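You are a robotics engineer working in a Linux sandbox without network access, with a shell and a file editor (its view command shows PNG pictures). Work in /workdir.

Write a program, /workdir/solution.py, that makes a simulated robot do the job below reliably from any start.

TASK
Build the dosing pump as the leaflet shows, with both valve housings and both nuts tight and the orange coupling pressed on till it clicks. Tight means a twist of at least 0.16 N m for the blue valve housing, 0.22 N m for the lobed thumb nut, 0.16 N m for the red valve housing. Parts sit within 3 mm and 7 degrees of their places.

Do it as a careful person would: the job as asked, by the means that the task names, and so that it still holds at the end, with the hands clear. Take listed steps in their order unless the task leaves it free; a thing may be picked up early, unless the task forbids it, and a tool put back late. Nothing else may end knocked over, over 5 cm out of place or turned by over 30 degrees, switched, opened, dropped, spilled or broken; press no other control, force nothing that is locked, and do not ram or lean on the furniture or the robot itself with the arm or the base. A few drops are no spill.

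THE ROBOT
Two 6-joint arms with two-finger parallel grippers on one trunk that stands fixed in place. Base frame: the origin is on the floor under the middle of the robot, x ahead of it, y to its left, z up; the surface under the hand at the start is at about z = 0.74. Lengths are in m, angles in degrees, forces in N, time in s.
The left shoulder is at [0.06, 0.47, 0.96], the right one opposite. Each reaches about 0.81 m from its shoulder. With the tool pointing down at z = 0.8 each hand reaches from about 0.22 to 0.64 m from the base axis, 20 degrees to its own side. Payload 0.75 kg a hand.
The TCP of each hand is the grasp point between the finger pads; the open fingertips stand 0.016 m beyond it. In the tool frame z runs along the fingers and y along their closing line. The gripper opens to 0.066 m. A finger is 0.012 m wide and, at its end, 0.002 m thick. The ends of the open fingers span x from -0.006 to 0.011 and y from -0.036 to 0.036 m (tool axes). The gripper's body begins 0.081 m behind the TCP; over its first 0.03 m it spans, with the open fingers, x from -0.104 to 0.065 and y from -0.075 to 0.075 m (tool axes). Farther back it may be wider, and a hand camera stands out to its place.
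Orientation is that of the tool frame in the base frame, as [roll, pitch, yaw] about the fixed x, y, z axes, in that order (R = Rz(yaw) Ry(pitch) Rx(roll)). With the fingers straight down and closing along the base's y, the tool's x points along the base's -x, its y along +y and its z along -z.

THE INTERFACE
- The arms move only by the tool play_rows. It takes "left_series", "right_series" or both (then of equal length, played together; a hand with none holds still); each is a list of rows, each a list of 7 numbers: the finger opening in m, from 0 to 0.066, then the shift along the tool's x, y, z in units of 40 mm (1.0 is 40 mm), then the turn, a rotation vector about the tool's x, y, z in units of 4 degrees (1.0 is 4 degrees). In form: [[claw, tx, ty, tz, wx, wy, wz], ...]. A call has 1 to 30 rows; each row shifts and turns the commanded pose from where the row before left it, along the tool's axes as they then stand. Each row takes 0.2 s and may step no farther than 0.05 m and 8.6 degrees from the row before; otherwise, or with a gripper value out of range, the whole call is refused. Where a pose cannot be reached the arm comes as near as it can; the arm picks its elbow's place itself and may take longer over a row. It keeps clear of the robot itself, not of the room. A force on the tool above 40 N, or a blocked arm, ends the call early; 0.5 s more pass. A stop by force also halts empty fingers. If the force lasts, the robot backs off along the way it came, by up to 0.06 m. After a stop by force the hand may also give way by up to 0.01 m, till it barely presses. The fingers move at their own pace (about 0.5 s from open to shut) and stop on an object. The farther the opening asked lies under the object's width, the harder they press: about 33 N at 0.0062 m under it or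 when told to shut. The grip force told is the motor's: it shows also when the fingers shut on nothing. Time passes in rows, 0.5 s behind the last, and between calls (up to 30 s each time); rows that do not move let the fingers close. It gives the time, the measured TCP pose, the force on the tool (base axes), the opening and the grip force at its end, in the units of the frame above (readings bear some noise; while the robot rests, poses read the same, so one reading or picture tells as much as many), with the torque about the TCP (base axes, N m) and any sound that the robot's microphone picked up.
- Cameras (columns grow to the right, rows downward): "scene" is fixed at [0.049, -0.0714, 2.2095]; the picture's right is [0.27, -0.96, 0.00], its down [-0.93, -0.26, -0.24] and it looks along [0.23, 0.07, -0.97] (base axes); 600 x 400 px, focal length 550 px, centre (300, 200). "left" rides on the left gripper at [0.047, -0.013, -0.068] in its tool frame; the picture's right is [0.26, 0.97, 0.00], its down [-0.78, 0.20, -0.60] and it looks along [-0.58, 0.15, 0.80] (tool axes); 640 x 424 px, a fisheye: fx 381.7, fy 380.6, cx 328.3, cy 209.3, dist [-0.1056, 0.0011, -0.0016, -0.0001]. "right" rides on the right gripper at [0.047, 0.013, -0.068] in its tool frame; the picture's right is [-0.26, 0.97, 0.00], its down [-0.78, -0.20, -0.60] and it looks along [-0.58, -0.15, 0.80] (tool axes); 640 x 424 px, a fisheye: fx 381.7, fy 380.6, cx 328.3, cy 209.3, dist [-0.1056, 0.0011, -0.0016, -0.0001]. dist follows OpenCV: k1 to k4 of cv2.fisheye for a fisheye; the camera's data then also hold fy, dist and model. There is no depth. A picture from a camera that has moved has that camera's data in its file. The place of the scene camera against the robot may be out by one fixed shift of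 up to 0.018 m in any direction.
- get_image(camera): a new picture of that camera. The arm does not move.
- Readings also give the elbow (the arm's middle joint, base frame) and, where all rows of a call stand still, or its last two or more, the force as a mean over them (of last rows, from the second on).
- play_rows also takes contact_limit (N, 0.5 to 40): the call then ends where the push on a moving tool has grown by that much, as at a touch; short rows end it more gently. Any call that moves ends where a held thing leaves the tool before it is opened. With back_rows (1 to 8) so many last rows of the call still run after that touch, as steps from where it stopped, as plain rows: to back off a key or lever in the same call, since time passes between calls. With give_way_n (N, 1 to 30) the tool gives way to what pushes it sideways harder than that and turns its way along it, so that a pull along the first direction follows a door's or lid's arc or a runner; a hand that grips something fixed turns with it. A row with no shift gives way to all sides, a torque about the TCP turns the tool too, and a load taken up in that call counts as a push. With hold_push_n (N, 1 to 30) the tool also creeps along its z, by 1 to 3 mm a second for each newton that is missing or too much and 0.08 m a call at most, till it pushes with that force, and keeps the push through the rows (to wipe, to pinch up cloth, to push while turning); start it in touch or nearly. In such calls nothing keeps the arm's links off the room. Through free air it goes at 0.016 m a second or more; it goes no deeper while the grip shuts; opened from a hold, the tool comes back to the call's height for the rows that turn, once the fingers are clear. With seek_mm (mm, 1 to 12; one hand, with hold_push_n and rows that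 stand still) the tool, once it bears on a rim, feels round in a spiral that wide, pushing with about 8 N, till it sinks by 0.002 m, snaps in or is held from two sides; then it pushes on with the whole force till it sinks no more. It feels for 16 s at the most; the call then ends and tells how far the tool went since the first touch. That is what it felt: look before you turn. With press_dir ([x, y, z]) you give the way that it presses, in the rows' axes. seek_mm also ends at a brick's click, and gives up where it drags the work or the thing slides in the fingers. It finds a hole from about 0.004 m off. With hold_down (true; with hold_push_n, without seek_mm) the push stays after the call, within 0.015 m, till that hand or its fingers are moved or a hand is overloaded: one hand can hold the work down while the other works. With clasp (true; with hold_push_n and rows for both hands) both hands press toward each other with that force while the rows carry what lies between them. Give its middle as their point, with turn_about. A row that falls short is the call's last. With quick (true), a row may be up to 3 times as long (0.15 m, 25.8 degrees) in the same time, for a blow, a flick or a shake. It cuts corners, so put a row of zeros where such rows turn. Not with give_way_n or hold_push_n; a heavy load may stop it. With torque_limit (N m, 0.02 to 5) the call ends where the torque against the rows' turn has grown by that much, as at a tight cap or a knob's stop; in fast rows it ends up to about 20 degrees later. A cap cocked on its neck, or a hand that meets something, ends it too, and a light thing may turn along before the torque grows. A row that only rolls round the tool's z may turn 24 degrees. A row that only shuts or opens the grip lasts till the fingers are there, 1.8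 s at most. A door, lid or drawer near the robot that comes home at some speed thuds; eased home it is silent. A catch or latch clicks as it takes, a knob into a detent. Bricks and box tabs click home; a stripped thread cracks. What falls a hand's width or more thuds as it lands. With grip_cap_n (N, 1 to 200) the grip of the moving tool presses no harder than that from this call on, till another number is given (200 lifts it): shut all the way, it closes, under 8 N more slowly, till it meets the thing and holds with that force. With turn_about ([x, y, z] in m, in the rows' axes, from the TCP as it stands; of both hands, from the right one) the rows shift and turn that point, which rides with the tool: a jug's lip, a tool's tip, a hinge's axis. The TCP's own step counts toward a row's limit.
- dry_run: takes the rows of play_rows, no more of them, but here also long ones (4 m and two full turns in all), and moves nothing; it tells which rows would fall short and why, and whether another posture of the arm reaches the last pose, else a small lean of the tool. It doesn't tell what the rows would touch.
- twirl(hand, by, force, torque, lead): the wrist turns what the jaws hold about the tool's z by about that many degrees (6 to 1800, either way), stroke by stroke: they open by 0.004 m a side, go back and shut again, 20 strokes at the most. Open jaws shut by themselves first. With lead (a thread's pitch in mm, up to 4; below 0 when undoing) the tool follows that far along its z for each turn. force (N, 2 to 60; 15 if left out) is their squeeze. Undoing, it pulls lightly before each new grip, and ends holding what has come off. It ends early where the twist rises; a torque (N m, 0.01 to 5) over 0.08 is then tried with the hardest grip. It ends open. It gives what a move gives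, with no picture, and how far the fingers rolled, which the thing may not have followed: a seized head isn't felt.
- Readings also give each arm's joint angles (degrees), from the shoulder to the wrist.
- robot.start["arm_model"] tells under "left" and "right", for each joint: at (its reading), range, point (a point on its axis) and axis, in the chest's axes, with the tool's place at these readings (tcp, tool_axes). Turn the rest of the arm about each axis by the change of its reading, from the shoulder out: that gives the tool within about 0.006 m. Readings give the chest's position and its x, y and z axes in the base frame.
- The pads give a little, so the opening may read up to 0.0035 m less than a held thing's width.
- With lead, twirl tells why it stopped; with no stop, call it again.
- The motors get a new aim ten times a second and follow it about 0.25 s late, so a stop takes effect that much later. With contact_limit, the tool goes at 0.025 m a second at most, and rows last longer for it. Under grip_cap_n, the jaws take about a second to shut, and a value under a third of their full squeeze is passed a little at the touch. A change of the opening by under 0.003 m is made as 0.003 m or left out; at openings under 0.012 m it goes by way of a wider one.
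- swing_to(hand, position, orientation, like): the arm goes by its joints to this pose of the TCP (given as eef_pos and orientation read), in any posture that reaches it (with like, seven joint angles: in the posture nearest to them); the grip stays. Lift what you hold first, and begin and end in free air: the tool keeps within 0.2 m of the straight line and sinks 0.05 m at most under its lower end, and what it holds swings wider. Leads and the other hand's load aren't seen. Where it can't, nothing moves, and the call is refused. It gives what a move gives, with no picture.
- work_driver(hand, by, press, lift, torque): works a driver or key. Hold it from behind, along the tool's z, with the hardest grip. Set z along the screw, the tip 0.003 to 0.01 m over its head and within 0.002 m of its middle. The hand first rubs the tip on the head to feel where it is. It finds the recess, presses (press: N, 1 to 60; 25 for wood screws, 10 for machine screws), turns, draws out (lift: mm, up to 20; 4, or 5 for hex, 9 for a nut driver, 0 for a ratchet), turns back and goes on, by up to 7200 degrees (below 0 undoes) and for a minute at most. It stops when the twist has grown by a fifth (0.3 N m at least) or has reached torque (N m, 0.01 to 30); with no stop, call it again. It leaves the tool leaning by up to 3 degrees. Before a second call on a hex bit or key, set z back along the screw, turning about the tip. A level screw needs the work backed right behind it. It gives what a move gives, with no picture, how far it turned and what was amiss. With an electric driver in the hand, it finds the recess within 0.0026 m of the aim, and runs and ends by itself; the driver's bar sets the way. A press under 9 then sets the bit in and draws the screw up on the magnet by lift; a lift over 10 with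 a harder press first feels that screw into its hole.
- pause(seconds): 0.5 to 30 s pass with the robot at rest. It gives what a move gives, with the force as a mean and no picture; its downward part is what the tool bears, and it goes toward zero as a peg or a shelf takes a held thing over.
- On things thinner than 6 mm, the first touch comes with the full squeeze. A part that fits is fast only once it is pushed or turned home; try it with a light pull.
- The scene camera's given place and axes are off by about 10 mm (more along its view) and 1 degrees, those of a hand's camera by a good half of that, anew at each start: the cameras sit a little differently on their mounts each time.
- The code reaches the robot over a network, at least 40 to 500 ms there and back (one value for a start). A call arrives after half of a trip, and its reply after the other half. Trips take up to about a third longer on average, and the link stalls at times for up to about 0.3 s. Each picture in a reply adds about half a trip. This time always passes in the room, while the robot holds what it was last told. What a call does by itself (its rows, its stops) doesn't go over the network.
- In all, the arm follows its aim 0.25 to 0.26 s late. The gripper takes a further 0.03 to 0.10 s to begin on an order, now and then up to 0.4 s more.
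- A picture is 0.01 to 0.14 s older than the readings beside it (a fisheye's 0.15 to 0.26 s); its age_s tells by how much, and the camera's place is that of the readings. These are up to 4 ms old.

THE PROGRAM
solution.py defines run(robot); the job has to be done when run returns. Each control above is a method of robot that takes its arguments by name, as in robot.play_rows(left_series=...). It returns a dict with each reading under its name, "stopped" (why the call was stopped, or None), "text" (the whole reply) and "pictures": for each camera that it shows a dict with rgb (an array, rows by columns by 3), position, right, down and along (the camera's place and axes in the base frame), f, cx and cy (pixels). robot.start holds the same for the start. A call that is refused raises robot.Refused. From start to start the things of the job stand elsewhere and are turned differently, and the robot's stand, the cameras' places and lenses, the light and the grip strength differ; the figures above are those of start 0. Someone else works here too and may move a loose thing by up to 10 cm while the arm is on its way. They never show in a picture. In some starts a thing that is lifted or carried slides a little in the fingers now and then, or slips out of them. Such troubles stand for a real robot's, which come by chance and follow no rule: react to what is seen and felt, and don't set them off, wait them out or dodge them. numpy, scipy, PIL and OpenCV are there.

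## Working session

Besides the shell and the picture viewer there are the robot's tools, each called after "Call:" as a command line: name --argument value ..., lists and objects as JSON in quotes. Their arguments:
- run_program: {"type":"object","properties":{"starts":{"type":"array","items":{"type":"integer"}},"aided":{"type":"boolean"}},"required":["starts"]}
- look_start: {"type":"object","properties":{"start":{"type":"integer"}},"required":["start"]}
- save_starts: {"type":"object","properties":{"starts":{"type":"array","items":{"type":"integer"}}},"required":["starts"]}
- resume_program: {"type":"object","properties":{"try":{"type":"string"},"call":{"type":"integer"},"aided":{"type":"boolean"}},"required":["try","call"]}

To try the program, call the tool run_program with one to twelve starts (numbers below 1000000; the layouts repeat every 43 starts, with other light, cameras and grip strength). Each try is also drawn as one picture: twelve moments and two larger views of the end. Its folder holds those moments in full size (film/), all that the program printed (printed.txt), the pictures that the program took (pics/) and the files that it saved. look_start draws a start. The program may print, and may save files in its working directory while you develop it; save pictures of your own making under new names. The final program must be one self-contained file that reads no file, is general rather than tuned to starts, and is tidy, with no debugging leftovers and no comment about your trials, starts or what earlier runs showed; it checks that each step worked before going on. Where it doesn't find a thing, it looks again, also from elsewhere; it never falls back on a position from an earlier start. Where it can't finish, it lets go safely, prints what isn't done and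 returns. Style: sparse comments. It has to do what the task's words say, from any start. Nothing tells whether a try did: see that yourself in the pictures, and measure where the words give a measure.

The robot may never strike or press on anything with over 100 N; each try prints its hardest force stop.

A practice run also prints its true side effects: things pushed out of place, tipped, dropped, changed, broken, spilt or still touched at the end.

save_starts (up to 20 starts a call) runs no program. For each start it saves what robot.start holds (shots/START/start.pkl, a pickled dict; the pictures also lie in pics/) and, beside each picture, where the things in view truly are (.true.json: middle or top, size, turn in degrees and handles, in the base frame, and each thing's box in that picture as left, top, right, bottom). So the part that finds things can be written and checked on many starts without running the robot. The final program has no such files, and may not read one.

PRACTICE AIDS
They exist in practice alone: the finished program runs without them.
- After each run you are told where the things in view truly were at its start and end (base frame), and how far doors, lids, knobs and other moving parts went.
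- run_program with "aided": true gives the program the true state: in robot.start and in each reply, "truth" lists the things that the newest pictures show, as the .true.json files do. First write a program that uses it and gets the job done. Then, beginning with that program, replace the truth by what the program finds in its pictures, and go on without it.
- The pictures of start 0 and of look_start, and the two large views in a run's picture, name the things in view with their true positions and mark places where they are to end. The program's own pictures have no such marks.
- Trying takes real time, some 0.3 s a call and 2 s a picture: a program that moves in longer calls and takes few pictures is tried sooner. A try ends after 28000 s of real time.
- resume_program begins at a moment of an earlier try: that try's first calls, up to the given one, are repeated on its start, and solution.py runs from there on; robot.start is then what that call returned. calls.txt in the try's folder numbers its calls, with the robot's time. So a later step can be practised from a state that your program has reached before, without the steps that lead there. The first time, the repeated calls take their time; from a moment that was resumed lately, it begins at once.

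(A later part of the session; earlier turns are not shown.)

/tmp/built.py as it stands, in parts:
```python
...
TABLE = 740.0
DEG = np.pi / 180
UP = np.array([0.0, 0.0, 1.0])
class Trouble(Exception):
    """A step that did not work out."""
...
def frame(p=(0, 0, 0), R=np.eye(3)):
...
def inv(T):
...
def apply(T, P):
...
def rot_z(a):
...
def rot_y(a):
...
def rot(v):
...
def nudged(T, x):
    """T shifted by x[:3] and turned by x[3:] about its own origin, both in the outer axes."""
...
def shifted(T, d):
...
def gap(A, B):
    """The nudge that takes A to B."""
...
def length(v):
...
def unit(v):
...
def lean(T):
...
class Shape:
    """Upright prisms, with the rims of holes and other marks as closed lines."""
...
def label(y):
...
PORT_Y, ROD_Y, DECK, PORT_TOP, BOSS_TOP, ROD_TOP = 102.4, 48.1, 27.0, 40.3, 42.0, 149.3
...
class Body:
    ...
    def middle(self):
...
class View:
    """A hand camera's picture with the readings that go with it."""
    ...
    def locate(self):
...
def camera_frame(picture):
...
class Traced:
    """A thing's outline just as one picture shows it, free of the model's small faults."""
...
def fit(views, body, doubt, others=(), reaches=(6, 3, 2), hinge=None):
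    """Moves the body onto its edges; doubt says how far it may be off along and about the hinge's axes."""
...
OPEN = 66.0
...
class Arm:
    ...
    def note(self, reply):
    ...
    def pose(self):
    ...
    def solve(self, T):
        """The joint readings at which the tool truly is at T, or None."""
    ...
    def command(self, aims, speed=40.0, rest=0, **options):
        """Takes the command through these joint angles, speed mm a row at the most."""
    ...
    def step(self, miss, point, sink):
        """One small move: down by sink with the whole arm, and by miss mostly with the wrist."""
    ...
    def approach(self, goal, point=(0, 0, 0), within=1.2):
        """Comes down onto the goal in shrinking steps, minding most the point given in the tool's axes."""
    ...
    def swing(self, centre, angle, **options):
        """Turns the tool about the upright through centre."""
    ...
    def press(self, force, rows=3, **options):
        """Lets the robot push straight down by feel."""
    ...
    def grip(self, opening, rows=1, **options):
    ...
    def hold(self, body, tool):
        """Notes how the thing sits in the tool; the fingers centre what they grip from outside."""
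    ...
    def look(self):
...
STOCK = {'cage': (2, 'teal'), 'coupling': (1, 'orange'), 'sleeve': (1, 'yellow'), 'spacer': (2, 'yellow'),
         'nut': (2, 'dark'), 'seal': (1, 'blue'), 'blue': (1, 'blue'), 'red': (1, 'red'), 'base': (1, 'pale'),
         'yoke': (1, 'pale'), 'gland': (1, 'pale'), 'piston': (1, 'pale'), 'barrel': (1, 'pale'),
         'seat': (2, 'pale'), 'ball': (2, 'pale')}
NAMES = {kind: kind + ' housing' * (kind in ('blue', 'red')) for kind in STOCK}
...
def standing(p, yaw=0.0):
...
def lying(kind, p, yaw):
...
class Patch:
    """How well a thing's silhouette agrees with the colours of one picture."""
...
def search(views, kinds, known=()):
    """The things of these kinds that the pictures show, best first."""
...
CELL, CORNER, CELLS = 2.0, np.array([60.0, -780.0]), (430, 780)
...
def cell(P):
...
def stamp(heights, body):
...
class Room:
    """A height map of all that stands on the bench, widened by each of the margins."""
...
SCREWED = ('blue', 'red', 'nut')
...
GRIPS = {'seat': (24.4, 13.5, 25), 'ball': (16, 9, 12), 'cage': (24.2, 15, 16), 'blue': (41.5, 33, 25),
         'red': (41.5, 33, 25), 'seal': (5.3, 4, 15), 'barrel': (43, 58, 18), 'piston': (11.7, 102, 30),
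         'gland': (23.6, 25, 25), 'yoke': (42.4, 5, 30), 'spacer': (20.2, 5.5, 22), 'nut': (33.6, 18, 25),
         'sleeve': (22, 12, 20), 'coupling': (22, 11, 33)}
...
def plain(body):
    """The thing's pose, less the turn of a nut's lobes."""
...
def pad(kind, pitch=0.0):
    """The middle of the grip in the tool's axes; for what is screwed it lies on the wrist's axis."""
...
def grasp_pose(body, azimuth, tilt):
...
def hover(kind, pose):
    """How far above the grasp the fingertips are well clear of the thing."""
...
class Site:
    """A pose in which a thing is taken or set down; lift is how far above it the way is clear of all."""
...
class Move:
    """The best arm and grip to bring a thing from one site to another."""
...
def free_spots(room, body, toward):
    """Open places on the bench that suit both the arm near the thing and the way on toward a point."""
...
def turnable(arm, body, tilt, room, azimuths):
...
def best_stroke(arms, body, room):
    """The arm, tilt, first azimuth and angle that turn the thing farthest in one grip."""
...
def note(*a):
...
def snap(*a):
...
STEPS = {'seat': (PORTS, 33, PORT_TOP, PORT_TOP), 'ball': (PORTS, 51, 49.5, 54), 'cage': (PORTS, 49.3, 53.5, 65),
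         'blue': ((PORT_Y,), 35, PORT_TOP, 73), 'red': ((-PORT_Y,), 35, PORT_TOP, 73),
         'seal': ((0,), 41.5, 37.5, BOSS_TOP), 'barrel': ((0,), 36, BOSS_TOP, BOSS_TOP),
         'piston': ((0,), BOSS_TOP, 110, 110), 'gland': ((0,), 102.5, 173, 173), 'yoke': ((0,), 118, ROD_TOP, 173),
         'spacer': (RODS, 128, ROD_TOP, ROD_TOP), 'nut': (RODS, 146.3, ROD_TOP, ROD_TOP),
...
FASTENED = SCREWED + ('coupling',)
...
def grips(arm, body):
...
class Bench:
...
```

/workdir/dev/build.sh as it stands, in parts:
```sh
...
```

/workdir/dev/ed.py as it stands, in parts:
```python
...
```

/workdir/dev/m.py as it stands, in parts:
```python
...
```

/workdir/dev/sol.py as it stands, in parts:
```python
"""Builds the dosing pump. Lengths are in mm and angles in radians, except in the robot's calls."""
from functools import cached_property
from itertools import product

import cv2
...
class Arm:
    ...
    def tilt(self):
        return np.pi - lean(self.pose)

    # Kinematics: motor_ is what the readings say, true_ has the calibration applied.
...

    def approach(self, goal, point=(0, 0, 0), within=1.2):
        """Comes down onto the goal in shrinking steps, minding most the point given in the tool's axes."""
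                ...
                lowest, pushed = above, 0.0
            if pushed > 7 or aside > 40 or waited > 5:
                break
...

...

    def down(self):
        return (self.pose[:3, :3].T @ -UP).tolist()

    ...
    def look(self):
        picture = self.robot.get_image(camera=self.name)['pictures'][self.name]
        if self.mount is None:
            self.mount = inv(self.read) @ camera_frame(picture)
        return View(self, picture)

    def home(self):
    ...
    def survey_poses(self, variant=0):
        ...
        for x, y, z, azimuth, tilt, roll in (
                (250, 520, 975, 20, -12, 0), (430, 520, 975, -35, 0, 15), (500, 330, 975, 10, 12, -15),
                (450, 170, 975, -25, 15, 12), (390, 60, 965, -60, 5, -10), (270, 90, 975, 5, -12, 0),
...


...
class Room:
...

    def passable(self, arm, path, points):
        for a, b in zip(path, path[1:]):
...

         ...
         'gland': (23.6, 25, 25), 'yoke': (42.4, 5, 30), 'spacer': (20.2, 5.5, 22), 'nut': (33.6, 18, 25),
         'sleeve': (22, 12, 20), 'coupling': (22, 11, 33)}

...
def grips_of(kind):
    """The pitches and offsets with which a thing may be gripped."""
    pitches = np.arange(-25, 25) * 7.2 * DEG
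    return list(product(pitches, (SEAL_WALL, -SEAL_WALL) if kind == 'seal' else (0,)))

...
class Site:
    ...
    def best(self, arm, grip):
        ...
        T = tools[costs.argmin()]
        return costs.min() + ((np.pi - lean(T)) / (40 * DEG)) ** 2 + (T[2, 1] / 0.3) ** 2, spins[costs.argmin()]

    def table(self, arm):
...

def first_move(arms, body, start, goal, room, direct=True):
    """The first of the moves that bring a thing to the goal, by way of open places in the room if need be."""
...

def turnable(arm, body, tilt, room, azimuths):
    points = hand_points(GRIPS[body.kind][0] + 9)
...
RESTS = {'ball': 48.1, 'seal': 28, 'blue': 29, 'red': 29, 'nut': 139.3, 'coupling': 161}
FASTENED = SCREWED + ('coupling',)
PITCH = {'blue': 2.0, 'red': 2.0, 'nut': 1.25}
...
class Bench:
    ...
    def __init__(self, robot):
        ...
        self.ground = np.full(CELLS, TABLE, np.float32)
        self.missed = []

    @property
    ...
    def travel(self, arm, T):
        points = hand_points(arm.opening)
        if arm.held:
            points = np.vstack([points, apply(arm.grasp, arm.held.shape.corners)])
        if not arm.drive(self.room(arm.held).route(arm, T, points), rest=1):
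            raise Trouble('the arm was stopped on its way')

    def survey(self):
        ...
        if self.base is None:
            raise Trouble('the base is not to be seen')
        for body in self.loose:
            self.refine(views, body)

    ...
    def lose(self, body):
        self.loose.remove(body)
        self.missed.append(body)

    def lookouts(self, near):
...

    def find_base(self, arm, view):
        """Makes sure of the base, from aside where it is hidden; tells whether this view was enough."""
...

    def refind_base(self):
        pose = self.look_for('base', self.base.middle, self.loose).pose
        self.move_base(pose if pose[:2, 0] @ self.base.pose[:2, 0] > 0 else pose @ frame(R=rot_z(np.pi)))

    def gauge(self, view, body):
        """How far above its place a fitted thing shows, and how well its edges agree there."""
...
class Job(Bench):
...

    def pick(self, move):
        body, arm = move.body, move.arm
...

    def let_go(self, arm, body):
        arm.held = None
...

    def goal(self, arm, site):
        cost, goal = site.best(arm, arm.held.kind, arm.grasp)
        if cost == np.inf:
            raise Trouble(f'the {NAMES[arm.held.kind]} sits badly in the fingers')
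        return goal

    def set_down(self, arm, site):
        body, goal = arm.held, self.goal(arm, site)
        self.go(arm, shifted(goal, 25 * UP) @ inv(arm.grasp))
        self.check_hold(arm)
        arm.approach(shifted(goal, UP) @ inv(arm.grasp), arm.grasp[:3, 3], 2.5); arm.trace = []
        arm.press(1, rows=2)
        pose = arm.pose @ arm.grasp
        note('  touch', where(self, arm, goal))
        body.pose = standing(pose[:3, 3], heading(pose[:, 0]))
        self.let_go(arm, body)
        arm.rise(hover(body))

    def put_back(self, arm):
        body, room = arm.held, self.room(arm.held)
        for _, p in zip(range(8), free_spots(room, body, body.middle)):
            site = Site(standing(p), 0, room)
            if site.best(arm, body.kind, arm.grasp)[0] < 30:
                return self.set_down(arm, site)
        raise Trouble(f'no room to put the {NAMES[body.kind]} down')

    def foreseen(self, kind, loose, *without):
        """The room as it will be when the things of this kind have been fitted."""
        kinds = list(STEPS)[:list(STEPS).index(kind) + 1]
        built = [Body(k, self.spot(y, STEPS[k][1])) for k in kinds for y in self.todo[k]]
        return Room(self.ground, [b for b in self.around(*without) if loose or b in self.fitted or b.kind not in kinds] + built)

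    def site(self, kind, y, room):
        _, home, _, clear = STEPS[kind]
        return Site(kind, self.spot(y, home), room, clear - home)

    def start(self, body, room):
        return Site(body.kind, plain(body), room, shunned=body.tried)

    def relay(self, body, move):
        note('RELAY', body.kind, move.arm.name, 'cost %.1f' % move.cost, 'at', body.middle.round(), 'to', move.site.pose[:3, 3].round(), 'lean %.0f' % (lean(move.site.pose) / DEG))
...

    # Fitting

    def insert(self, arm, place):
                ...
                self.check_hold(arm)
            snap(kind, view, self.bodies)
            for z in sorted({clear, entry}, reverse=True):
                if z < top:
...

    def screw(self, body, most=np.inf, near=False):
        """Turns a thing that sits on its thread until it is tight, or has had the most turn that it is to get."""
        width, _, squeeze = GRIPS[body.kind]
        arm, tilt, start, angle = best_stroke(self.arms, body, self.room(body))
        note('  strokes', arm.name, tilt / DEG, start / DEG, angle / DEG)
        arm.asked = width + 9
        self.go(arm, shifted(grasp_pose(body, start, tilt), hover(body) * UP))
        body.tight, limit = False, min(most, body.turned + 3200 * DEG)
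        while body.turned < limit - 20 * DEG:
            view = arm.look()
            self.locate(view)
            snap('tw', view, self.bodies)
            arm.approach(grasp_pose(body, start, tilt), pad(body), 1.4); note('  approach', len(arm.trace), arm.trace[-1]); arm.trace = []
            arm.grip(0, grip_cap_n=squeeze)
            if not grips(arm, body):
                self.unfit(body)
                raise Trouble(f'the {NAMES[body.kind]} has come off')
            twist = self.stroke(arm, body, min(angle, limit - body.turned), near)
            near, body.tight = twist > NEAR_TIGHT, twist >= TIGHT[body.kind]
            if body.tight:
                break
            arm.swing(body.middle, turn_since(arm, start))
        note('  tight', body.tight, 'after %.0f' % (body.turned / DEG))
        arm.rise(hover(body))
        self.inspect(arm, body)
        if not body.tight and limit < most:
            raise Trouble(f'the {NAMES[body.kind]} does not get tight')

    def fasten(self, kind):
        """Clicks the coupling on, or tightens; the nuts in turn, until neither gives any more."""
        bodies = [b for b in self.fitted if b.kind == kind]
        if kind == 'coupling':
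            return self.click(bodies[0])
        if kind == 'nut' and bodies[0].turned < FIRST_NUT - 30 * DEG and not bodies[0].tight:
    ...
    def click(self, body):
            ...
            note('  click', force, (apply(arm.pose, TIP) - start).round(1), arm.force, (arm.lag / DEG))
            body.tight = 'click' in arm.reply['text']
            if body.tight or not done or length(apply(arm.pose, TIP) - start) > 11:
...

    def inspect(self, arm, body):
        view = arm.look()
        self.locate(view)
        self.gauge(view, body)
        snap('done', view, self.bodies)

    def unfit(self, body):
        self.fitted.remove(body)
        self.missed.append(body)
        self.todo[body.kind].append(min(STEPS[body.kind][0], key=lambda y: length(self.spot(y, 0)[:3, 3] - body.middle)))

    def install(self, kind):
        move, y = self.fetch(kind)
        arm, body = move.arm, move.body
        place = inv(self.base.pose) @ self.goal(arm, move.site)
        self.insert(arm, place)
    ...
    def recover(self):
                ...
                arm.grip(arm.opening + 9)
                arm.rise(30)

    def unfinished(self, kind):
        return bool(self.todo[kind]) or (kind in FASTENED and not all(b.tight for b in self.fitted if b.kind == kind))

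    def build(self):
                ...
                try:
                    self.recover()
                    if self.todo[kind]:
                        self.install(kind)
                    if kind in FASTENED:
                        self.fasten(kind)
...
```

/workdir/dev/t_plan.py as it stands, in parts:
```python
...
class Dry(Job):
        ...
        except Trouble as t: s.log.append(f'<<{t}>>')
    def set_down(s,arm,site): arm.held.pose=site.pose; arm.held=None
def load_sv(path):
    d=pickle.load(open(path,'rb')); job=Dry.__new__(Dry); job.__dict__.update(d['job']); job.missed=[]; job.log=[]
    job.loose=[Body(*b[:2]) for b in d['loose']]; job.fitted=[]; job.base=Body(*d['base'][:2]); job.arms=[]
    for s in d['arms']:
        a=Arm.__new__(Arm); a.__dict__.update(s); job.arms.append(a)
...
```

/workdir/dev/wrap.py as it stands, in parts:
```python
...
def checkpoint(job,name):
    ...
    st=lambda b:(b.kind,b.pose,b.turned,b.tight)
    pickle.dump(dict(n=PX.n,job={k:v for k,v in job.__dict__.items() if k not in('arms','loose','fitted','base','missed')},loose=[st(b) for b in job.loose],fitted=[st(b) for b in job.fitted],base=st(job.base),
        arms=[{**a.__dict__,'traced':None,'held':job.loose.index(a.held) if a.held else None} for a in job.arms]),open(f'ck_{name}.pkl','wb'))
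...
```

View /tmp/a.png

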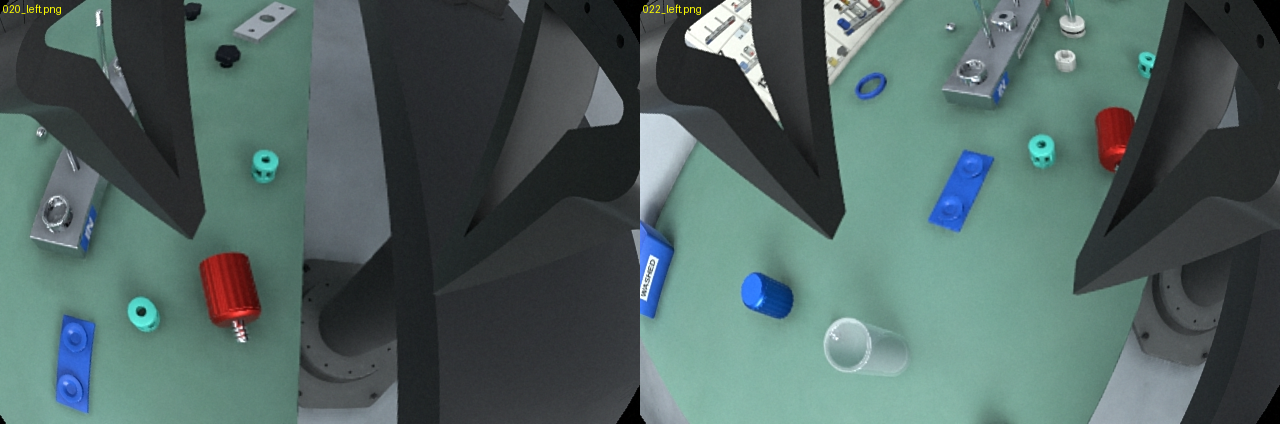

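```bash
cd /workdir/dev && cat > e_tmp.py <<'EOF'
from ed import *
# ---- arm
sub('a',"from functools import cached_property\nfrom itertools import product\n","import time\nfrom functools import cached_property\nfrom itertools import islice, product\n")
sub('d',"""        return np.pi - lean(self.pose)
""","""        along = rot_z(-self.azimuth) @ self.pose[:3, 2]
        return np.arctan2(along[0], -along[2])
""")
sub('d',"def approach(self, goal, point=(0, 0, 0), within=1.2):","def approach(self, goal, point, within=1.2):")
sub('d',"if pushed > 7 or aside > 40 or waited > 5:","if pushed > (7 if self.held else 16) or aside > 40 or waited > 5:")
sub('d',"""        picture = self.robot.get_image(camera=self.name)['pictures'][self.name]
        if self.mount is None:
            self.mount = inv(self.read) @ camera_frame(picture)
        return View(self, picture)
""","""        time.sleep(0.35)
        before = self.joints
        picture = self.note(self.robot.get_image(camera=self.name))['pictures'][self.name]
        self.lag = self.lag + before - self.joints
        if self.mount is None:
            self.mount = inv(self.read) @ camera_frame(picture)
        if self.held:
            self.held.pose = self.pose @ self.grasp
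        return View(self, picture)
""")
sub('d',"""    def down(self):""","""    def tow(self, shift):
        \"\"\"Drags what the fingers hold along the bench, then takes the pull off.\"\"\"
        goal = shifted(self.pose, shift)
        for _ in range(20):
            miss = gap(self.pose, goal)
            aim = self.solve(nudged(self.pose, miss * min(0.6, 8 / length(miss[:3]))))
            if length(miss[:2]) < 4 or aim is None or not self.command([aim + self.lag], speed=6):
                break
        self.command([self.joints])

    def down(self):""")
sub('d',"""(250, 520, 975, 20, -12, 0), (430""","""(240, 400, 975, 15, -14, 0), (250, 520, 975, 20, -12, 0), (430""")
# ---- plan
sub('g',"""         'sleeve': (22, 12, 20), 'coupling': (22, 11, 33)}""","""         'sleeve': (22, 12, 20), 'coupling': (22, 11, 33), 'base': (33.4, 35.5, 33)}""")
sub('g',"""    pitches = np.arange(-25, 25) * 7.2 * DEG
""","""    pitches = np.r_[np.arange(-25, 25) * 7.2, 46.8, 54] * DEG
""")
sub('g',"""        return costs.min() + ((np.pi - lean(T)) / (40 * DEG)) ** 2 + (T[2, 1] / 0.3) ** 2, spins[costs.argmin()]
""","""        slant = ((np.pi - lean(T)) / (40 * DEG)) ** 2 + (T[2, 1] / 0.3) ** 2 + (max(T[2, 0], 0) / 0.5) ** 2
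        return costs.min() + slant, spins[costs.argmin()]
""")
between('g',"def first_move(","def turnable(",'''def open_sites(room, body, toward):
    """Sites on the bench at which the thing could stand, and those at which it could lie."""
    spots = list(islice(free_spots(room, body, toward), 5))
    yaws = np.arange(0, 180, 45 if body.kind == 'yoke' else 180) * DEG
    return ([Site(body.kind, standing(p, yaw), room) for p in spots for yaw in yaws],
            [Site(body.kind, lying(body.kind, p, yaw * DEG), room) for p in spots[:3] for yaw in range(0, 360, 45)])


def first_move(arms, body, start, goal, room, direct=True):
    """The first of the moves that bring a thing to the goal, by way of open places in the room if need be."""
    best = Move(arms, start, goal)
    if direct and best.cost < 14:
        return best
    options, onward = [best] * direct, {goal: 0}
    for sites in open_sites(room, body, goal.pose[:3, 3]):
        for site in sites + sites:
            onward[site] = min(Move(arms, site, to).cost * (1 if to is goal else 0.5) + cost + 5
                               for to, cost in onward.items() if to is not site)
        for site in sites:
            options.append(Move(arms, start, site))
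            options[-1].cost = options[-1].cost / 2 + onward[site]
        if min((move.cost for move in options), default=np.inf) < 27 or lean(body.pose) < 0.5:
            break
    return min((move for move in options if move.cost < np.inf), key=lambda move: move.cost, default=None)


''')
# ---- job
sub('h',"""        self.missed = []
""","""        self.missed, self.origin, self.strayed = [], None, False
""")
sub('h',"""            raise Trouble('the base is not to be seen')
""","""            raise Trouble('the base is not to be seen')
        self.origin = self.base.pose
""")
sub('h',"""        if arm.held:
            raise Trouble('the base is not where it was')
        self.refind_base()
        return False
""","""        self.strayed = True
        raise Trouble('the base is not where it was')
""")
sub('h',"""        self.move_base(pose if pose[:2, 0] @ self.base.pose[:2, 0] > 0 else pose @ frame(R=rot_z(np.pi)))
""","""        self.move_base(pose if pose[:2, 0] @ self.base.pose[:2, 0] > 0 else pose @ frame(R=rot_z(np.pi)))
        self.origin, self.strayed = self.base.pose, False
""")
between('h',"    def pick(self, move):","    def let_go(",'''    def pick(self, body, move):
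        arm, (width, _, squeeze) = move.arm, GRIPS[body.kind]
        arm.asked = min(width + 20, OPEN)
        for _ in range(3):
            self.go(arm, shifted(plain(body) @ move.grip, hover(body.kind, body.pose) * UP))
            view, was = arm.look(), body.pose
            support, score = self.confirm(view, body, 7 if body.kind == 'piston' else 12), Patch(view, body).score
            note('  look', body.kind, 'support %.2f' % support, 'patch %.2f' % score, gap(was, body.pose)[:2].round(1), 'tilt %.0f' % (arm.tilt / DEG), (arm.joints / DEG).round())
            if support < (0.25 if score > 0.6 else 0.36):
                snap('gone', view, self.bodies)
                self.lose(body)
                raise Trouble(f'the {NAMES[body.kind]} is no longer there')
            if length(gap(was, body.pose)[:2]) < 6:
                break
        goal = plain(body) @ move.grip
        body.tried.append((arm, goal[:3, :3]))
        arm.approach(goal, move.pad)
        note('  approach', len(arm.trace), arm.trace[-1]); arm.trace = []
        if length(gap(arm.pose, goal)[:3]) > 5:
            raise Trouble(f'the fingers did not get round the {NAMES[body.kind]}')
        arm.grip(0, grip_cap_n=squeeze)
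        view, was = arm.look(), body.pose
        support = self.confirm(view, body, 3)
        arm.traced = Traced(view, body, self.around(body))
        arm.hold(body, view.tool)
        note('  shut %.1f' % arm.opening, arm.reply[arm.name + '_gripper_force'], 'support %.2f' % support, gap(was, body.pose)[:2].round(1), apply(arm.grasp, [0, 0, GRIPS[body.kind][1]]).round(1))
        snap('shut', view, self.bodies)
        arm.rise(25)
        self.check_hold(arm)

    def check_hold(self, arm):
        """Finds how the held thing sits in the fingers now."""
        view, body = arm.look(), arm.held
        if not grips(arm, body):
            snap('lost', view, self.bodies)
            raise Trouble(f'the {NAMES[body.kind]} is not in the fingers')
        was, found, tips = view.tool @ arm.grasp, [], body.kind != 'ball'
        hinge = frame(apply(view.tool, pad(body.kind)), rot_z(arm.azimuth) @ rot([np.arcsin(view.tool[2, 1]), 0, 0]))
        for drop, tip, slid in [(0, 0, False), *product((0, 3, -3, 6), (0, -6, 6) if tips else (0,), [True])]:
            start = hinge @ frame(-drop * UP, rot_y(tip * DEG)) @ inv(hinge) @ was
            probe = Body(body.kind, start, arm.traced)
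            doubt = [0.4, 0.3, 3, 0.004, 0.08 if tips else 0.004, 0.004] if slid else [0.2, 0.3, 0.4, 0.003, 0.01, 0.003]
            sight = fit([view], probe, np.array(doubt), self.around(body), (7, 4, 2.5), hinge)[0]
            found.append((sight.support(probe.pose) + 0.12 * (not slid), probe.pose))
            if found[0][0] > 0.9:
                break
        support, body.pose = max(found, key=front)
        d = gap(arm.grasp, inv(view.tool) @ body.pose)
        note('  hold %.1f' % arm.opening, 'n', len(arm.traced.P), 'support %.2f -> %.2f' % (found[0][0] - 0.12, support - 0.12 * (support == found[0][0])), d[:3].round(1), (d[3:] / DEG).round(1), 'est lean %.1f foot' % (lean(body.pose) / DEG), body.pose[:3, 3].round(1))
        if support > found[0][0] or support < 0.6:
            snap('slid', view, self.bodies)
        arm.hold(body, view.tool)
        return view

''')
between('h',"    def goal(self, arm, site):","    def foreseen(",'''    def goal(self, arm, site):
        """The thing's pose at the site that suits the grip the hand has on it."""
        for rise in (0, 2, 4, 6):
            cost, spin = site.best(arm, shifted(inv(arm.grasp), rise * site.pose[2, :3]))
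            if cost < np.inf:
                return site.pose @ frame(R=rot_z(spin))
        raise Trouble(f'the {NAMES[arm.held.kind]} sits badly in the fingers')

    def set_down(self, arm, site):
        body, goal = arm.held, self.goal(arm, site)
        self.go(arm, shifted(goal, 25 * UP) @ inv(arm.grasp))
        self.check_hold(arm)
        arm.approach(shifted(goal, UP) @ inv(arm.grasp), arm.grasp[:3, 3], 2.5); arm.trace = []
        arm.press(1, rows=2)
        note('  touch', where(self, arm, goal))
        body.pose = shifted(goal, gap(goal, arm.pose @ arm.grasp)[:3] * [1, 1, 0])
        self.let_go(arm, body)
        arm.rise(hover(body.kind, body.pose))

    def put_back(self, arm):
        body = arm.held
        for site in sum(open_sites(self.room(body), body, body.middle), []):
            if site.best(arm, shifted(inv(arm.grasp), 4 * site.pose[2, :3]))[0] < 30:
                return self.set_down(arm, site)
        raise Trouble(f'no room to put the {NAMES[body.kind]} down')

    def drag_base(self, shift):
        site = Site('base', self.base.pose, self.room(), 10)
        move = Move(self.arms, site, site)
        if move.cost == np.inf:
            raise Trouble('the base cannot be gripped')
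        arm, (width, _, squeeze) = move.arm, GRIPS['base']
        arm.asked = width + 9
        self.go(arm, shifted(self.base.pose @ move.grip, 30 * UP))
        if not self.find_base(arm, arm.look()):
            self.go(arm, shifted(self.base.pose @ move.grip, 30 * UP))
        arm.approach(self.base.pose @ move.grip, move.pad); arm.trace = []
        arm.grip(0, grip_cap_n=squeeze)
        start = arm.pose
        if grips(arm, self.base):
            arm.tow(shift)
        note('DRAG', shift.round(), arm.name, arm.opening, gap(start, arm.pose)[:3].round(1), arm.force)
        self.move_base(shifted(self.base.pose, gap(start, arm.pose)[:3] * [1, 1, 0]))
        self.let_go(arm, self.base)
        arm.rise(30)
        self.find_base(arm, arm.look())

    # Choosing what to take, and making room

''')
between('h',"    def foreseen(","    # Fitting",'''    def foreseen(self, kind):
        """The parts on the base as they will be when the things of this kind have been fitted."""
        return [Body(k, self.spot(y, STEPS[k][1])) for k in KINDS[:KINDS.index(kind) + 1] for y in self.todo[k]]

    def site(self, kind, y, room):
        _, home, _, clear = STEPS[kind]
        return Site(kind, self.spot(y, home), room, clear - home)

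    def start(self, body, room):
        return Site(body.kind, plain(body), room, shunned=body.tried)

    def ease(self, body, others):
        return self.start(body, Room(self.ground, others)).ease(self.arms, 9)

    def ease_at(self, body, kind):
        """How hard the thing will be to get at during the step for this kind."""
        waiting = [b for b in self.loose if b is not body and KINDS.index(b.kind) >= KINDS.index(kind)]
        return self.ease(body, waiting + self.around(*self.loose) + self.foreseen(kind))

    def relay(self, body, move):
        note('RELAY', body.kind, move.arm.name, 'cost %.1f' % move.cost, 'at', body.middle.round(), 'to', move.site.pose[:3, 3].round(), 'lean %.0f' % (lean(move.site.pose) / DEG))
        self.pick(body, move)
        self.set_down(move.arm, move.site)
        body.tried = []

    def stow(self, body, *shunned):
        """Moves a thing to an open place, clear of the shunned ones too; tells whether there was a way."""
        goal = self.site(body.kind, STEPS[body.kind][0][0], self.room(*self.loose, *self.fitted))
        room = Room(self.ground, self.bodies + self.foreseen(body.kind) + [Body('base', self.origin), *shunned])
        move = first_move(self.arms, body, self.start(body, self.room(body)), goal, room, False)
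        if move:
            self.relay(body, move)
        return move is not None

    def make_way(self, body):
        """Moves a neighbour, or else the bare base, that keeps the hand from a thing."""
        if self.ease(body, self.around(*self.loose)) < np.inf:
            near = sorted((b for b in self.loose if b is not body), key=lambda b: length(b.middle - body.middle))[:4]
            return any(self.stow(b) for b in sorted(near, key=lambda b: self.ease(body, self.around(body, b))))
        if not self.todo['seal']:
            return False
        options, bench = [], Room(self.ground, [body])
        for size, angle in product((20, 35, 50, 65), np.arange(90, 271, 22.5) * DEG):
            shift = size * rot_z(angle)[:, 0]
            way = [Body('base', shifted(self.base.pose, t * shift)) for t in (0.5, 1)]
            if not bench.meets(way):
                swept = Room(self.ground, way)
                blockers = [b for b in self.loose if b is not body and swept.meets([b])]
                cost = self.ease(body, way[1:] + self.fitted) + size / 12 + 3 * len(blockers)
                options.append((cost, shift, way, blockers))
        cost, shift, way, blockers = min(options, key=front, default=(np.inf, None, None, None))
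        if cost == np.inf or not all(self.stow(b, *way) for b in blockers):
            return False
        self.drag_base(shift)
        self.stow(body)
        return True

    def clear_ahead(self, kind):
        """Moves the parts to open places that would be hard to get at once the pump has grown by this step."""
        for body in list(self.loose):
            for _ in range(3):
                if self.ease_at(body, body.kind) < 13:
                    break
                now = self.ease(body, self.around(body))
                if any(self.ease_at(body, k) < now - 1 for k in KINDS[KINDS.index(kind):KINDS.index(body.kind) + 1]):
                    break
                if self.stow(body) or not self.make_way(body):
                    break
        back = gap(self.base.pose, self.origin)[:3] * [1, 1, 0]
        if length(back) > 36 and self.todo['seal']:
            self.drag_base(back - 25 * unit(back))

    def fetch(self, kind):
        """Picks up a thing of this kind, handing it across the bench if need be; tells the move and its place."""
        places = self.todo[kind]
        for _ in range(6):
            if not any(b.kind == kind for b in self.loose):
                last = [b for b in self.missed if b.kind == kind] or [self.base]
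                self.loose.append(self.look_for(kind, last[-1].middle, self.bodies))
            stock = [b for b in self.loose if b.kind == kind]
            starts, sites = [self.start(b, self.room(b)) for b in stock], [self.site(kind, y, self.room()) for y in places]
            cost = np.array([[min(Move(self.arms, start, site).cost, 25) for site in sites] for start in starts])
            i, j = min(zip(*linear_sum_assignment(cost)), key=lambda pair: cost[pair])
            body = stock[i]
            move = first_move(self.arms, body, starts[i], sites[j], self.room(body))
            if move is None:
                if not self.make_way(body):
                    break
            elif move.site is sites[j]:
                note('MOVE', kind, move.arm.name, 'cost %.1f' % move.cost, 'at', body.middle.round(), 'to', move.site.pose[:3, 3].round())
                self.pick(body, move)
                return move, places[j]
            else:
                self.relay(body, move)
        raise Trouble(f'no way to bring the {NAMES[kind]} to its place')

''')
sub('h',"FASTENED = SCREWED + ('coupling',)","KINDS, FASTENED = list(STEPS), SCREWED + ('coupling',)")
sub('f',"""    def passable(""","""    def meets(self, bodies):
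        \"\"\"Whether any of these things would stand on, or close by, something in the room.\"\"\"
        heights = np.zeros(CELLS, np.float32)
        for body in bodies:
            stamp(heights, body)
        return (self.maps[2][heights > 0] > TABLE).any()

    def passable(""")
sub('h',"swept = Room(self.ground, way)","swept = Room(np.zeros_like(self.ground), way)")
between('h',"    def screw(self","    def fasten(",'''    def screw(self, body, most=np.inf, near=False):
        """Turns a thing that sits on its thread until it is tight, or has had the most turn that it is to get."""
        (width, _, squeeze), rise = GRIPS[body.kind], hover(body.kind, body.pose)
        arm, tilt, start, angle = best_stroke(self.arms, body, self.room(body))
        note('  strokes', arm.name, tilt / DEG, start / DEG, angle / DEG)
        arm.asked = width + 9
        self.go(arm, shifted(grasp_pose(body, start, tilt), rise * UP))
        body.tight, limit = False, min(most, body.turned + 3200 * DEG)
        while body.turned < limit - 20 * DEG:
            view = arm.look()
            self.locate(view)
            snap('tw', view, self.bodies)
            goal = grasp_pose(body, start, tilt)
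            arm.approach(goal, pad(body.kind), 1.4); note('  approach', len(arm.trace), arm.trace[-1]); arm.trace = []
            if length(gap(arm.pose, goal)[:3]) < 5:
                arm.grip(0, grip_cap_n=squeeze)
            if arm.asked > 0 or not grips(arm, body):
                self.let_go(arm, body)
                arm.rise(rise)
                self.inspect(arm, body)
                raise Trouble(f'the fingers did not get round the {NAMES[body.kind]}')
            twist = self.stroke(arm, body, min(angle, limit - body.turned), near)
            near, body.tight = twist > NEAR_TIGHT, twist >= TIGHT[body.kind]
            if body.tight:
                break
            arm.swing(body.middle, turn_since(arm, start))
        note('  tight', body.tight, 'after %.0f' % (body.turned / DEG))
        arm.rise(rise)
        self.inspect(arm, body)
        if not body.tight and limit < most:
            raise Trouble(f'the {NAMES[body.kind]} does not get tight')

''')
sub('h',"body.tight = 'click' in arm.reply['text']","body.tight = any(sound in arm.reply['text'] for sound in ('snap', 'click'))")
between('h',"    def inspect(self","    def unfit(",'''    def inspect(self, arm, body):
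        """Makes sure that a thing is in its place, from aside too if the first look leaves doubt."""
        for view in self.glances(arm):
            self.locate(view)
            rise, support = self.gauge(view, body)
            snap('done', view, self.bodies)
            if support > 0.4 or (STOCK[body.kind][1] != 'pale' and Patch(view, body).own > 0.5):
                return
        self.unfit(body)
        raise Trouble(f'the {NAMES[body.kind]} is not in its place')

''')
between('h',"    def find_base(self","    def refind_base(",'''    def glances(self, arm, view=None):
        """A picture from where the hand is, then some from aside."""
        view = view or arm.look()
        yield view
        for aside in (70, -70):
            try:
                self.go(arm, shifted(view.tool, aside * view.tool[:3, 1] + 15 * UP))
            except Trouble:
                continue
            yield arm.look()

    def find_base(self, arm, view):
        """Makes sure of the base, from aside where it is hidden; tells whether this view was enough."""
        for seen in self.glances(arm, view):
            snap('base', seen, self.bodies)
            if self.locate(seen):
                return seen is view
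        self.strayed = True
        raise Trouble('the base is not where it was')

''')
sub('h',"""            snap(kind, view, self.bodies)
            for z in""","""            for z in""")
sub('h',"arm, body = move.arm, move.body\n","arm, body = move.arm, move.arm.held\n")
sub('h',"""        arm.rise(hover(body))
        self.inspect""","""        arm.rise(hover(kind, body.pose))
        self.inspect""")
sub('h',"""                arm.rise(30)

    def unfinished""","""                arm.rise(30)
        if self.strayed:
            self.refind_base()

    def unfinished""")
sub('h',"""                    if self.todo[kind]:
                        self.install(kind)""","""                    if self.todo[kind]:
                        self.clear_ahead(kind)
                        self.install(kind)""")
EOF
python3 e_tmp.py && ./build.sh && cat > /tmp/ed2.py <<'EOF'
s=open('/workdir/dev/t_plan.py').read()
s=s.replace("    def set_down(s,arm,site): arm.held.pose=site.pose; arm.held=None\n","    def set_down(s,arm,site): arm.held.pose=site.pose; arm.held=None\n    def drag_base(s,d):\n        site=Site('base',s.base.pose,s.room(),10); m=Move(s.arms,site,site); s.log.append(f'DRAG{d[:2].round()}{m.arm.name[0]}{m.cost:.0f}'); s.move_base(shifted(s.base.pose,d))\n")
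s=s.replace("job.arms=[]\n","job.arms=[]; job.origin=job.base.pose; job.strayed=False\n")
open('/workdir/dev/t_plan.py','w').write(s)
EOF
python3 /tmp/ed2.py; (python3 t_plan.py 1 5 7 9 > /tmp/p1.txt 2>&1 & python3 t_plan.py 8 10 11 > /tmp/p2.txt 2>&1; wait; cat /tmp/p1.txt /tmp/p2.txt); python3 t_cov.py
```

```text
1 [524.   6.] 34s sleeve*L15/43 seatL5/14 seatR5/22 ballR4/14 ballL4/14 cageL8/7 cage*L14/0 cageR8/7 blueL8/14 (l7:100) red*L17/54 redR8/22 (r7:100) sealL11/43 barrelL8/29 pistonL5/36 glandR10/43 yokeR12/43 spacerR6/22 spacerR12/43 nutR6/29 (r22:100) nut*R13/0 nutL6/22 (l22:110) sleeveL11/36 couplingR7/29 (l29)
5 [483. -51.] 30s spacer*R13/14 seatR4/22 seatL4/22 ballR4/14 ball*L13/36 ballL3/14 cageR6/0 cageL8/7 blueL8/14 (l7:100) red*L17/58 redR7/22 (r7:100) sealL10/47 barrelL8/36 pistonR4/14 glandR7/14 yokeR7/22 spacerR5/7 spacerR12/36 nutR3/7 (r0:240) nutR11/22 (l22:80) sleeveR6/14 couplingR15/50 (r14)
7 [467.   4.] 32s DRAG[-18.   8.]linf ball*R13/43 seatL5/-7 seatR7/-22 ballR4/14 ballL5/-7 cageR6/0 cageL8/0 blueL7/22 (l7:100) red*L18/58 redR7/22 (r14:125) sealL14/43 barrelL5/14 pistonL4/22 glandR7/22 yokeR8/-22 spacerR6/14 spacerR10/36 nutR4/14 (r7:140) nutL7/36 (l7:160) sleeveR7/22 couplingR7/22 (l14)
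9 [ 476. -200.] 28s seatR5/22 seat*L11/22 seatR5/-7 ballR4/14 ballL13/-36 cageR6/0 cageR9/14 blueL13/43 (r7:40) redR15/-43 (r7:100) sealR11/-36 barrel*L10/0 barrelR3/0 pistonR3/0 glandR5/0 yokeR6/0 spacerR5/0 spacerR6/0 nutR3/0 (r0:240) nutR4/22 (r0:240) sleeveR8/0 couplingR5/0 (r0)
8 [486.  -0.] 37s seatL4/22 seat*L10/0 seatR4/22 ballL3/14 ballR6/29 cageL8/0 cageL14/47 blueL7/14 (l7:105) red~L24/-94 red*R16/58 redR7/14 (r7:100) sealL10/47 barrelL6/-22 pistonR5/29 glandR8/29 yokeR9/29 spacerR6/14 spacerL12/36 nutR5/22 (r14:130) nut*R12/7 nutL6/22 (l14:130) sleeveR11/22 couplingR6/22 (r22)
10 [486. -98.] 40s red~L22/-108 barrel*L10/7 seatR4/22 seatL5/22 ballR5/14 ballL5/22 cageR6/0 cageL16/50 blueL9/22 (l14:70) red*R19/47 redR7/22 (r7:100) sealL12/50 barrelR3/0 pistonR3/7 glandR5/7 yokeR6/7 spacerR6/0 spacerR6/14 nutR3/0 (r0:240) nutR6/22 (r14:140) sleeve*L16/43 sleeveR8/7 couplingR5/7 (r7)
11 [409.  48.] 42s DRAG[-20.   0.]linf coupling*L10/7 seatR5/22 seatL5/14 ballL4/14 ballL9/29 cageL8/0 cageL10/22 blueL7/14 (l7:105) red~L25/86 red*L17/50 redR7/22 (r7:100) sealL12/50 barrelL4/-7 pistonR5/22 glandL6/7 yokeR9/-22 spacerL9/29 spacerR9/29 nutR4/14 (l7:150) nut*R10/0 nutL3/0 (l0:240) sleeveR9/22 couplingL6/0 (l0)
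0 20
1 20
2 20
```

```bash
cd /workdir/dev && cat > e_tmp.py <<'EOF'
from ed import *
sub('h',"self.missed, self.origin, self.strayed = [], None, False","self.origin, self.missed, self.strays = None, [], []")
sub('h',"""        self.loose.remove(body)
        self.missed.append(body)
""","""        (self.loose if body in self.loose else self.fitted).remove(body)
        self.missed.append(body)
        self.strays.append(body)
""")
sub('h',"""        self.strayed = True
""","""        self.strays.append(self.base)
""")
between('h',"    def refind_base(self):","    def gauge(",'''    def find_strays(self):
        while self.strays:
            stray = self.strays.pop()
            body = self.look_for(stray.kind, stray.middle, self.loose if stray is self.base else self.bodies)
            if stray is self.base:
                self.origin = body.pose @ frame(R=rot_z(np.pi * (body.pose[:2, 0] @ stray.pose[:2, 0] < 0)))
                self.move_base(self.origin)
            else:
                self.loose.append(body)

''')
sub('h',"""        self.fitted.remove(body)
        self.missed.append(body)
""","""        self.lose(body)
""")
sub('h',"""        if self.strayed:
            self.refind_base()
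""","")
sub('h',"""                    self.recover()
                    if self.todo[kind]:""","""                    self.recover()
                    self.find_strays()
                    if self.todo[kind]:""")
sub('h',"""                last = [b for b in self.missed if b.kind == kind] or [self.base]
                self.loose.append(self.look_for(kind, last[-1].middle, self.bodies))
""","""                self.loose.append(self.look_for(kind, self.base.middle, self.bodies))
""")
sub('h',"if self.stow(body) or not self.make_way(body):","if self.stow(body) or now < np.inf or not self.make_way(body):")
sub('h',"""        site = Site('base', self.base.pose, self.room(), 10)
""","""        bare = Body('base', self.base.pose, Shape([prism for prism in self.base.shape.prisms if prism.z1 != BOSS_TOP]))
        site = Site('base', self.base.pose, Room(self.ground, self.around(self.base) + [bare]), 10)
""")
s=open('t_plan.py').read()
s=s.replace("site=Site('base',s.base.pose,s.room(),10)","bare=Body('base',s.base.pose,Shape([p for p in s.base.shape.prisms if p.z1!=BOSS_TOP])); site=Site('base',s.base.pose,Room(s.ground,s.around(s.base)+[bare]),10)").replace("job.strayed=False","job.strays=[]")
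open('t_plan.py','w').write(s)
s=open('wrap.py').read()
s=s.replace("'base','missed')}","'base','missed','strays')}").replace("job.missed=[]","job.missed=[]; job.strays=[]")
open('wrap.py','w').write(s)
EOF
python3 e_tmp.py && ./build.sh && cat > t_syn.py <<'EOF'
from t_plan import *
def scatter(seed):
    rng=np.random.default_rng(seed); job=load_sv(f'sv{rng.choice([1,1,3,4,5,7,8,9,10,11,12,6,2])}.pkl'); old=job.loose; job.loose=[]
    b=job.base.middle; ok=cv2.distanceTransform(np.uint8(job.room().maps[0]==TABLE),cv2.DIST_L2,5)*CELL
    for o in sorted(old,key=lambda o:-o.shape.radius):
        while True:
            p=np.array([b[0]+rng.uniform(-190,225),b[1]*0.5+rng.uniform(-440,440)])
            r=o.shape.radius if o.kind!='red' else 40
            if min(length(p-[60,470]),length(p-[60,-470]))>730 or ok[cell(p)]<r+16: continue
            if any(length(q.middle[:2]-p)<r+(q.shape.radius if q.kind!='red' else 40)+20 for q in job.loose): continue
            if o.kind in('yoke','piston','barrel','gland','nut') and min(length(p-[60,470]),length(p-[60,-470]))>700: continue
            break
        job.loose.append(Body(o.kind,lying('red',p,rng.uniform(0,6.28)) if o.kind=='red' else standing(p,rng.uniform(-0.3,0.3) if o.kind=='yoke' else 0)))
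    return job
if __name__=='__main__':
  for s in range(int(sys.argv[1]),int(sys.argv[2])):
    job=scatter(s); t0=time.time()
    try: dry(job)
    except Trouble as t: job.log.append(f'<<<{t}>>>')
    import re
    print(s,job.origin[:2,3].round(),'%.0fs'%(time.time()-t0),sum('*' in l or '~' in l for l in job.log),*[l for l in job.log if '<<' in l or 'DRAG' in l or (re.search(r'[LR](\d+)/',l) and int(re.search(r'[LR](\d+)/',l)[1])>24) or (re.search(r':(\d+)\)',l) and int(re.search(r':(\d+)\)',l)[1])<50)],flush=True)
EOF
(timeout 560 python3 t_syn.py 0 14 > /tmp/p1.txt 2>&1 & timeout 560 python3 t_syn.py 14 28 > /tmp/p2.txt 2>&1; wait; cat /tmp/p1.txt /tmp/p2.txt)
```

```text
0 [427. -51.] 46s 2 <<no way to bring the yoke to its place [625. 252. 745.]>>
1 [486.  -0.] 43s 2 <<no way to bring the yoke to its place [ 624. -173.  745.]>>
2 [ 432. -104.] 40s 2
3 [ 432. -104.] 33s 3
4 [429.  48.] 29s 3
5 [486. -98.] 49s 3 <<no way to bring the yoke to its place [701. 301. 745.]>>
6 [486.  -4.] 31s 3
7 [382. -49.] 27s 1
8 [429.  48.] 38s 3
9 [486.  -4.] 32s 4
10 [ 432. -104.] 33s 3
11 [524.   6.] 41s 2 <<no way to bring the yoke to its place [ 719. -375.  745.]>>
12 [ 476. -200.] 31s 4 (r7:40)
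13 [427. -51.] 22s 0
14 [524.   6.] 35s 5 DRAG[-20.   0.]l12
15 [382. -49.] 28s 1
16 [ 476. -200.] 32s 3 (r7:40)
17 [429.  48.] 35s 4
18 [427. -51.] 37s 4
19 [ 476. -200.] 36s 5 (r7:40)
20 [427. -51.] 24s 0
21 [481.  -2.] 30s 3
22 [ 432. -104.] 40s 6
23 [524.   6.] 36s 2 DRAG[-32.  13.]l12 (l14:45)
24 [483. -51.] 27s 1
25 [486.  -0.] 28s 3
26 [427. -51.] 27s 2
27 [524.   6.] 22s 2
```

```bash
cd /workdir/dev && cat > t_tmp.py <<'EOF'
from t_plan import *
import json,glob
pos={}
for s in range(20):
    for f in glob.glob(f'../shots/{s}/pics/*.true.json'):
        d=json.load(open(f)); d=d if isinstance(d,list) else d.get('things',d.get('truth'))
        for t in d:
            k=NAMES.get(t['name'],t['name']); pos.setdefault(k,{})[(s,tuple(np.round(np.array(t['centre'][:2])*1000)))]=t.get('turn',t.get('yaw'))
for k,v in pos.items():
    P=np.array([p for _,p in v]); d=[min(length(p-[60,470]),length(p-[60,-470])) for p in P]
    print(k,len(P),P.min(0),P.max(0),np.sort(d)[-3:].round())
print([(s,np.array(p),t) for (s,p),t in pos['yoke'].items()])
print([(s,np.array(p),t) for (s,p),t in pos['red'].items()])
EOF
sed -i 's/^from t_plan import \*/from t_plan import *\nfrom fake import NAMES/' t_tmp.py; python3 t_tmp.py | sed 's/array//g'
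```

```text
seat 40 [ 247. -214.] [652. 554.] [630. 664. 694.]
cage 40 [ 234. -198.] [709. 445.] [675. 679. 724.]
spacer 40 [ 244. -604.] [738. 127.] [664. 682. 716.]
ball 38 [ 278. -200.] [605. 489.] [685. 689. 709.]
seal 20 [ 329. -168.] [635. 542.] [651. 663. 674.]
barrel 20 [247.  48.] [629. 477.] [577. 614. 688.]
piston 20 [ 257. -626.] [570. 158.] [579. 609. 648.]
gland 20 [ 281. -502.] [645.  57.] [681. 691. 711.]
yoke 20 [ 258. -471.] [ 526. -141.] [429. 442. 527.]
sleeve 20 [ 207. -477.] [639. 139.] [659. 679. 712.]
blue 20 [219.  49.] [646. 418.] [585. 587. 661.]
nut 20 [ 246. -476.] [721.  45.] [636. 647. 661.]
red 2 [463. 238.] [515. 583.] [465. 469.]
[(0, ([ 287., -443.]), 44.0), (1, ([ 384., -293.]), 83.0), (2, ([ 258., -471.]), 132.0), (3, ([ 476., -322.]), 177.0), (4, ([ 314., -336.]), 66.0), (5, ([ 329., -302.]), -93.0), (6, ([ 352., -320.]), -59.0), (7, ([ 324., -285.]), -112.0), (8, ([ 388., -215.]), -45.0), (9, ([ 486., -422.]), 19.0), (10, ([ 448., -468.]), 96.0), (11, ([ 326., -254.]), -171.0), (12, ([ 320., -141.]), -100.0), (13, ([ 302., -188.]), -159.0), (14, ([ 379., -294.]), -112.0), (15, ([ 272., -199.]), -105.0), (16, ([ 328., -371.]), 93.0), (17, ([ 526., -223.]), -138.0), (18, ([ 338., -461.]), 17.0), (19, ([ 394., -284.]), 165.0)]
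[(0, ([463., 238.]), 49.0), (17, ([515., 583.]), -126.0)]
```

```bash
cd /workdir/dev && cat >> t_cov.py <<'EOF'
for im in ims:
    red=(im==(255,0,0)).all(-1); d=np.minimum(length(P[...,:2]-[60,470]),length(P[...,:2]-[60,-470]))
    reg=(P[...,0]>220)&(abs(P[...,1])<640)&(d<730)&(P[...,0]<740)
    lab,n=ndimage.label(red&reg); print([(P[lab==k+1].mean(0)[:2].round(),(lab==k+1).sum()*4) for k in range(n) if (lab==k+1).sum()>30])
EOF
python3 t_cov.py | sed 's/array//g;s/np.int64//g'; cd /workdir; echo $(( $(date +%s)+3*3600 )) > dev/deadline; dev/build.sh dev/wrap.py dev/m.py
```

```text
0 20
1 20
2 20
[(([ 661., -620.]), (3496)), (([669., 626.]), (2384)), (([ 735., -622.]), (268)), (([ 735., -289.]), (368)), (([736., 296.]), (272)), (([735., 624.]), (244))]
[(([ 666., -384.]), (188)), (([ 725., -408.]), (132)), (([ 735., -424.]), (336)), (([736., 428.]), (268))]
[(([ 429., -616.]), (6592)), (([448., 617.]), (5064)), (([ 715., -629.]), (620)), (([718., 631.]), (376)), (([ 735., -621.]), (284)), (([735., 624.]), (232))]
```

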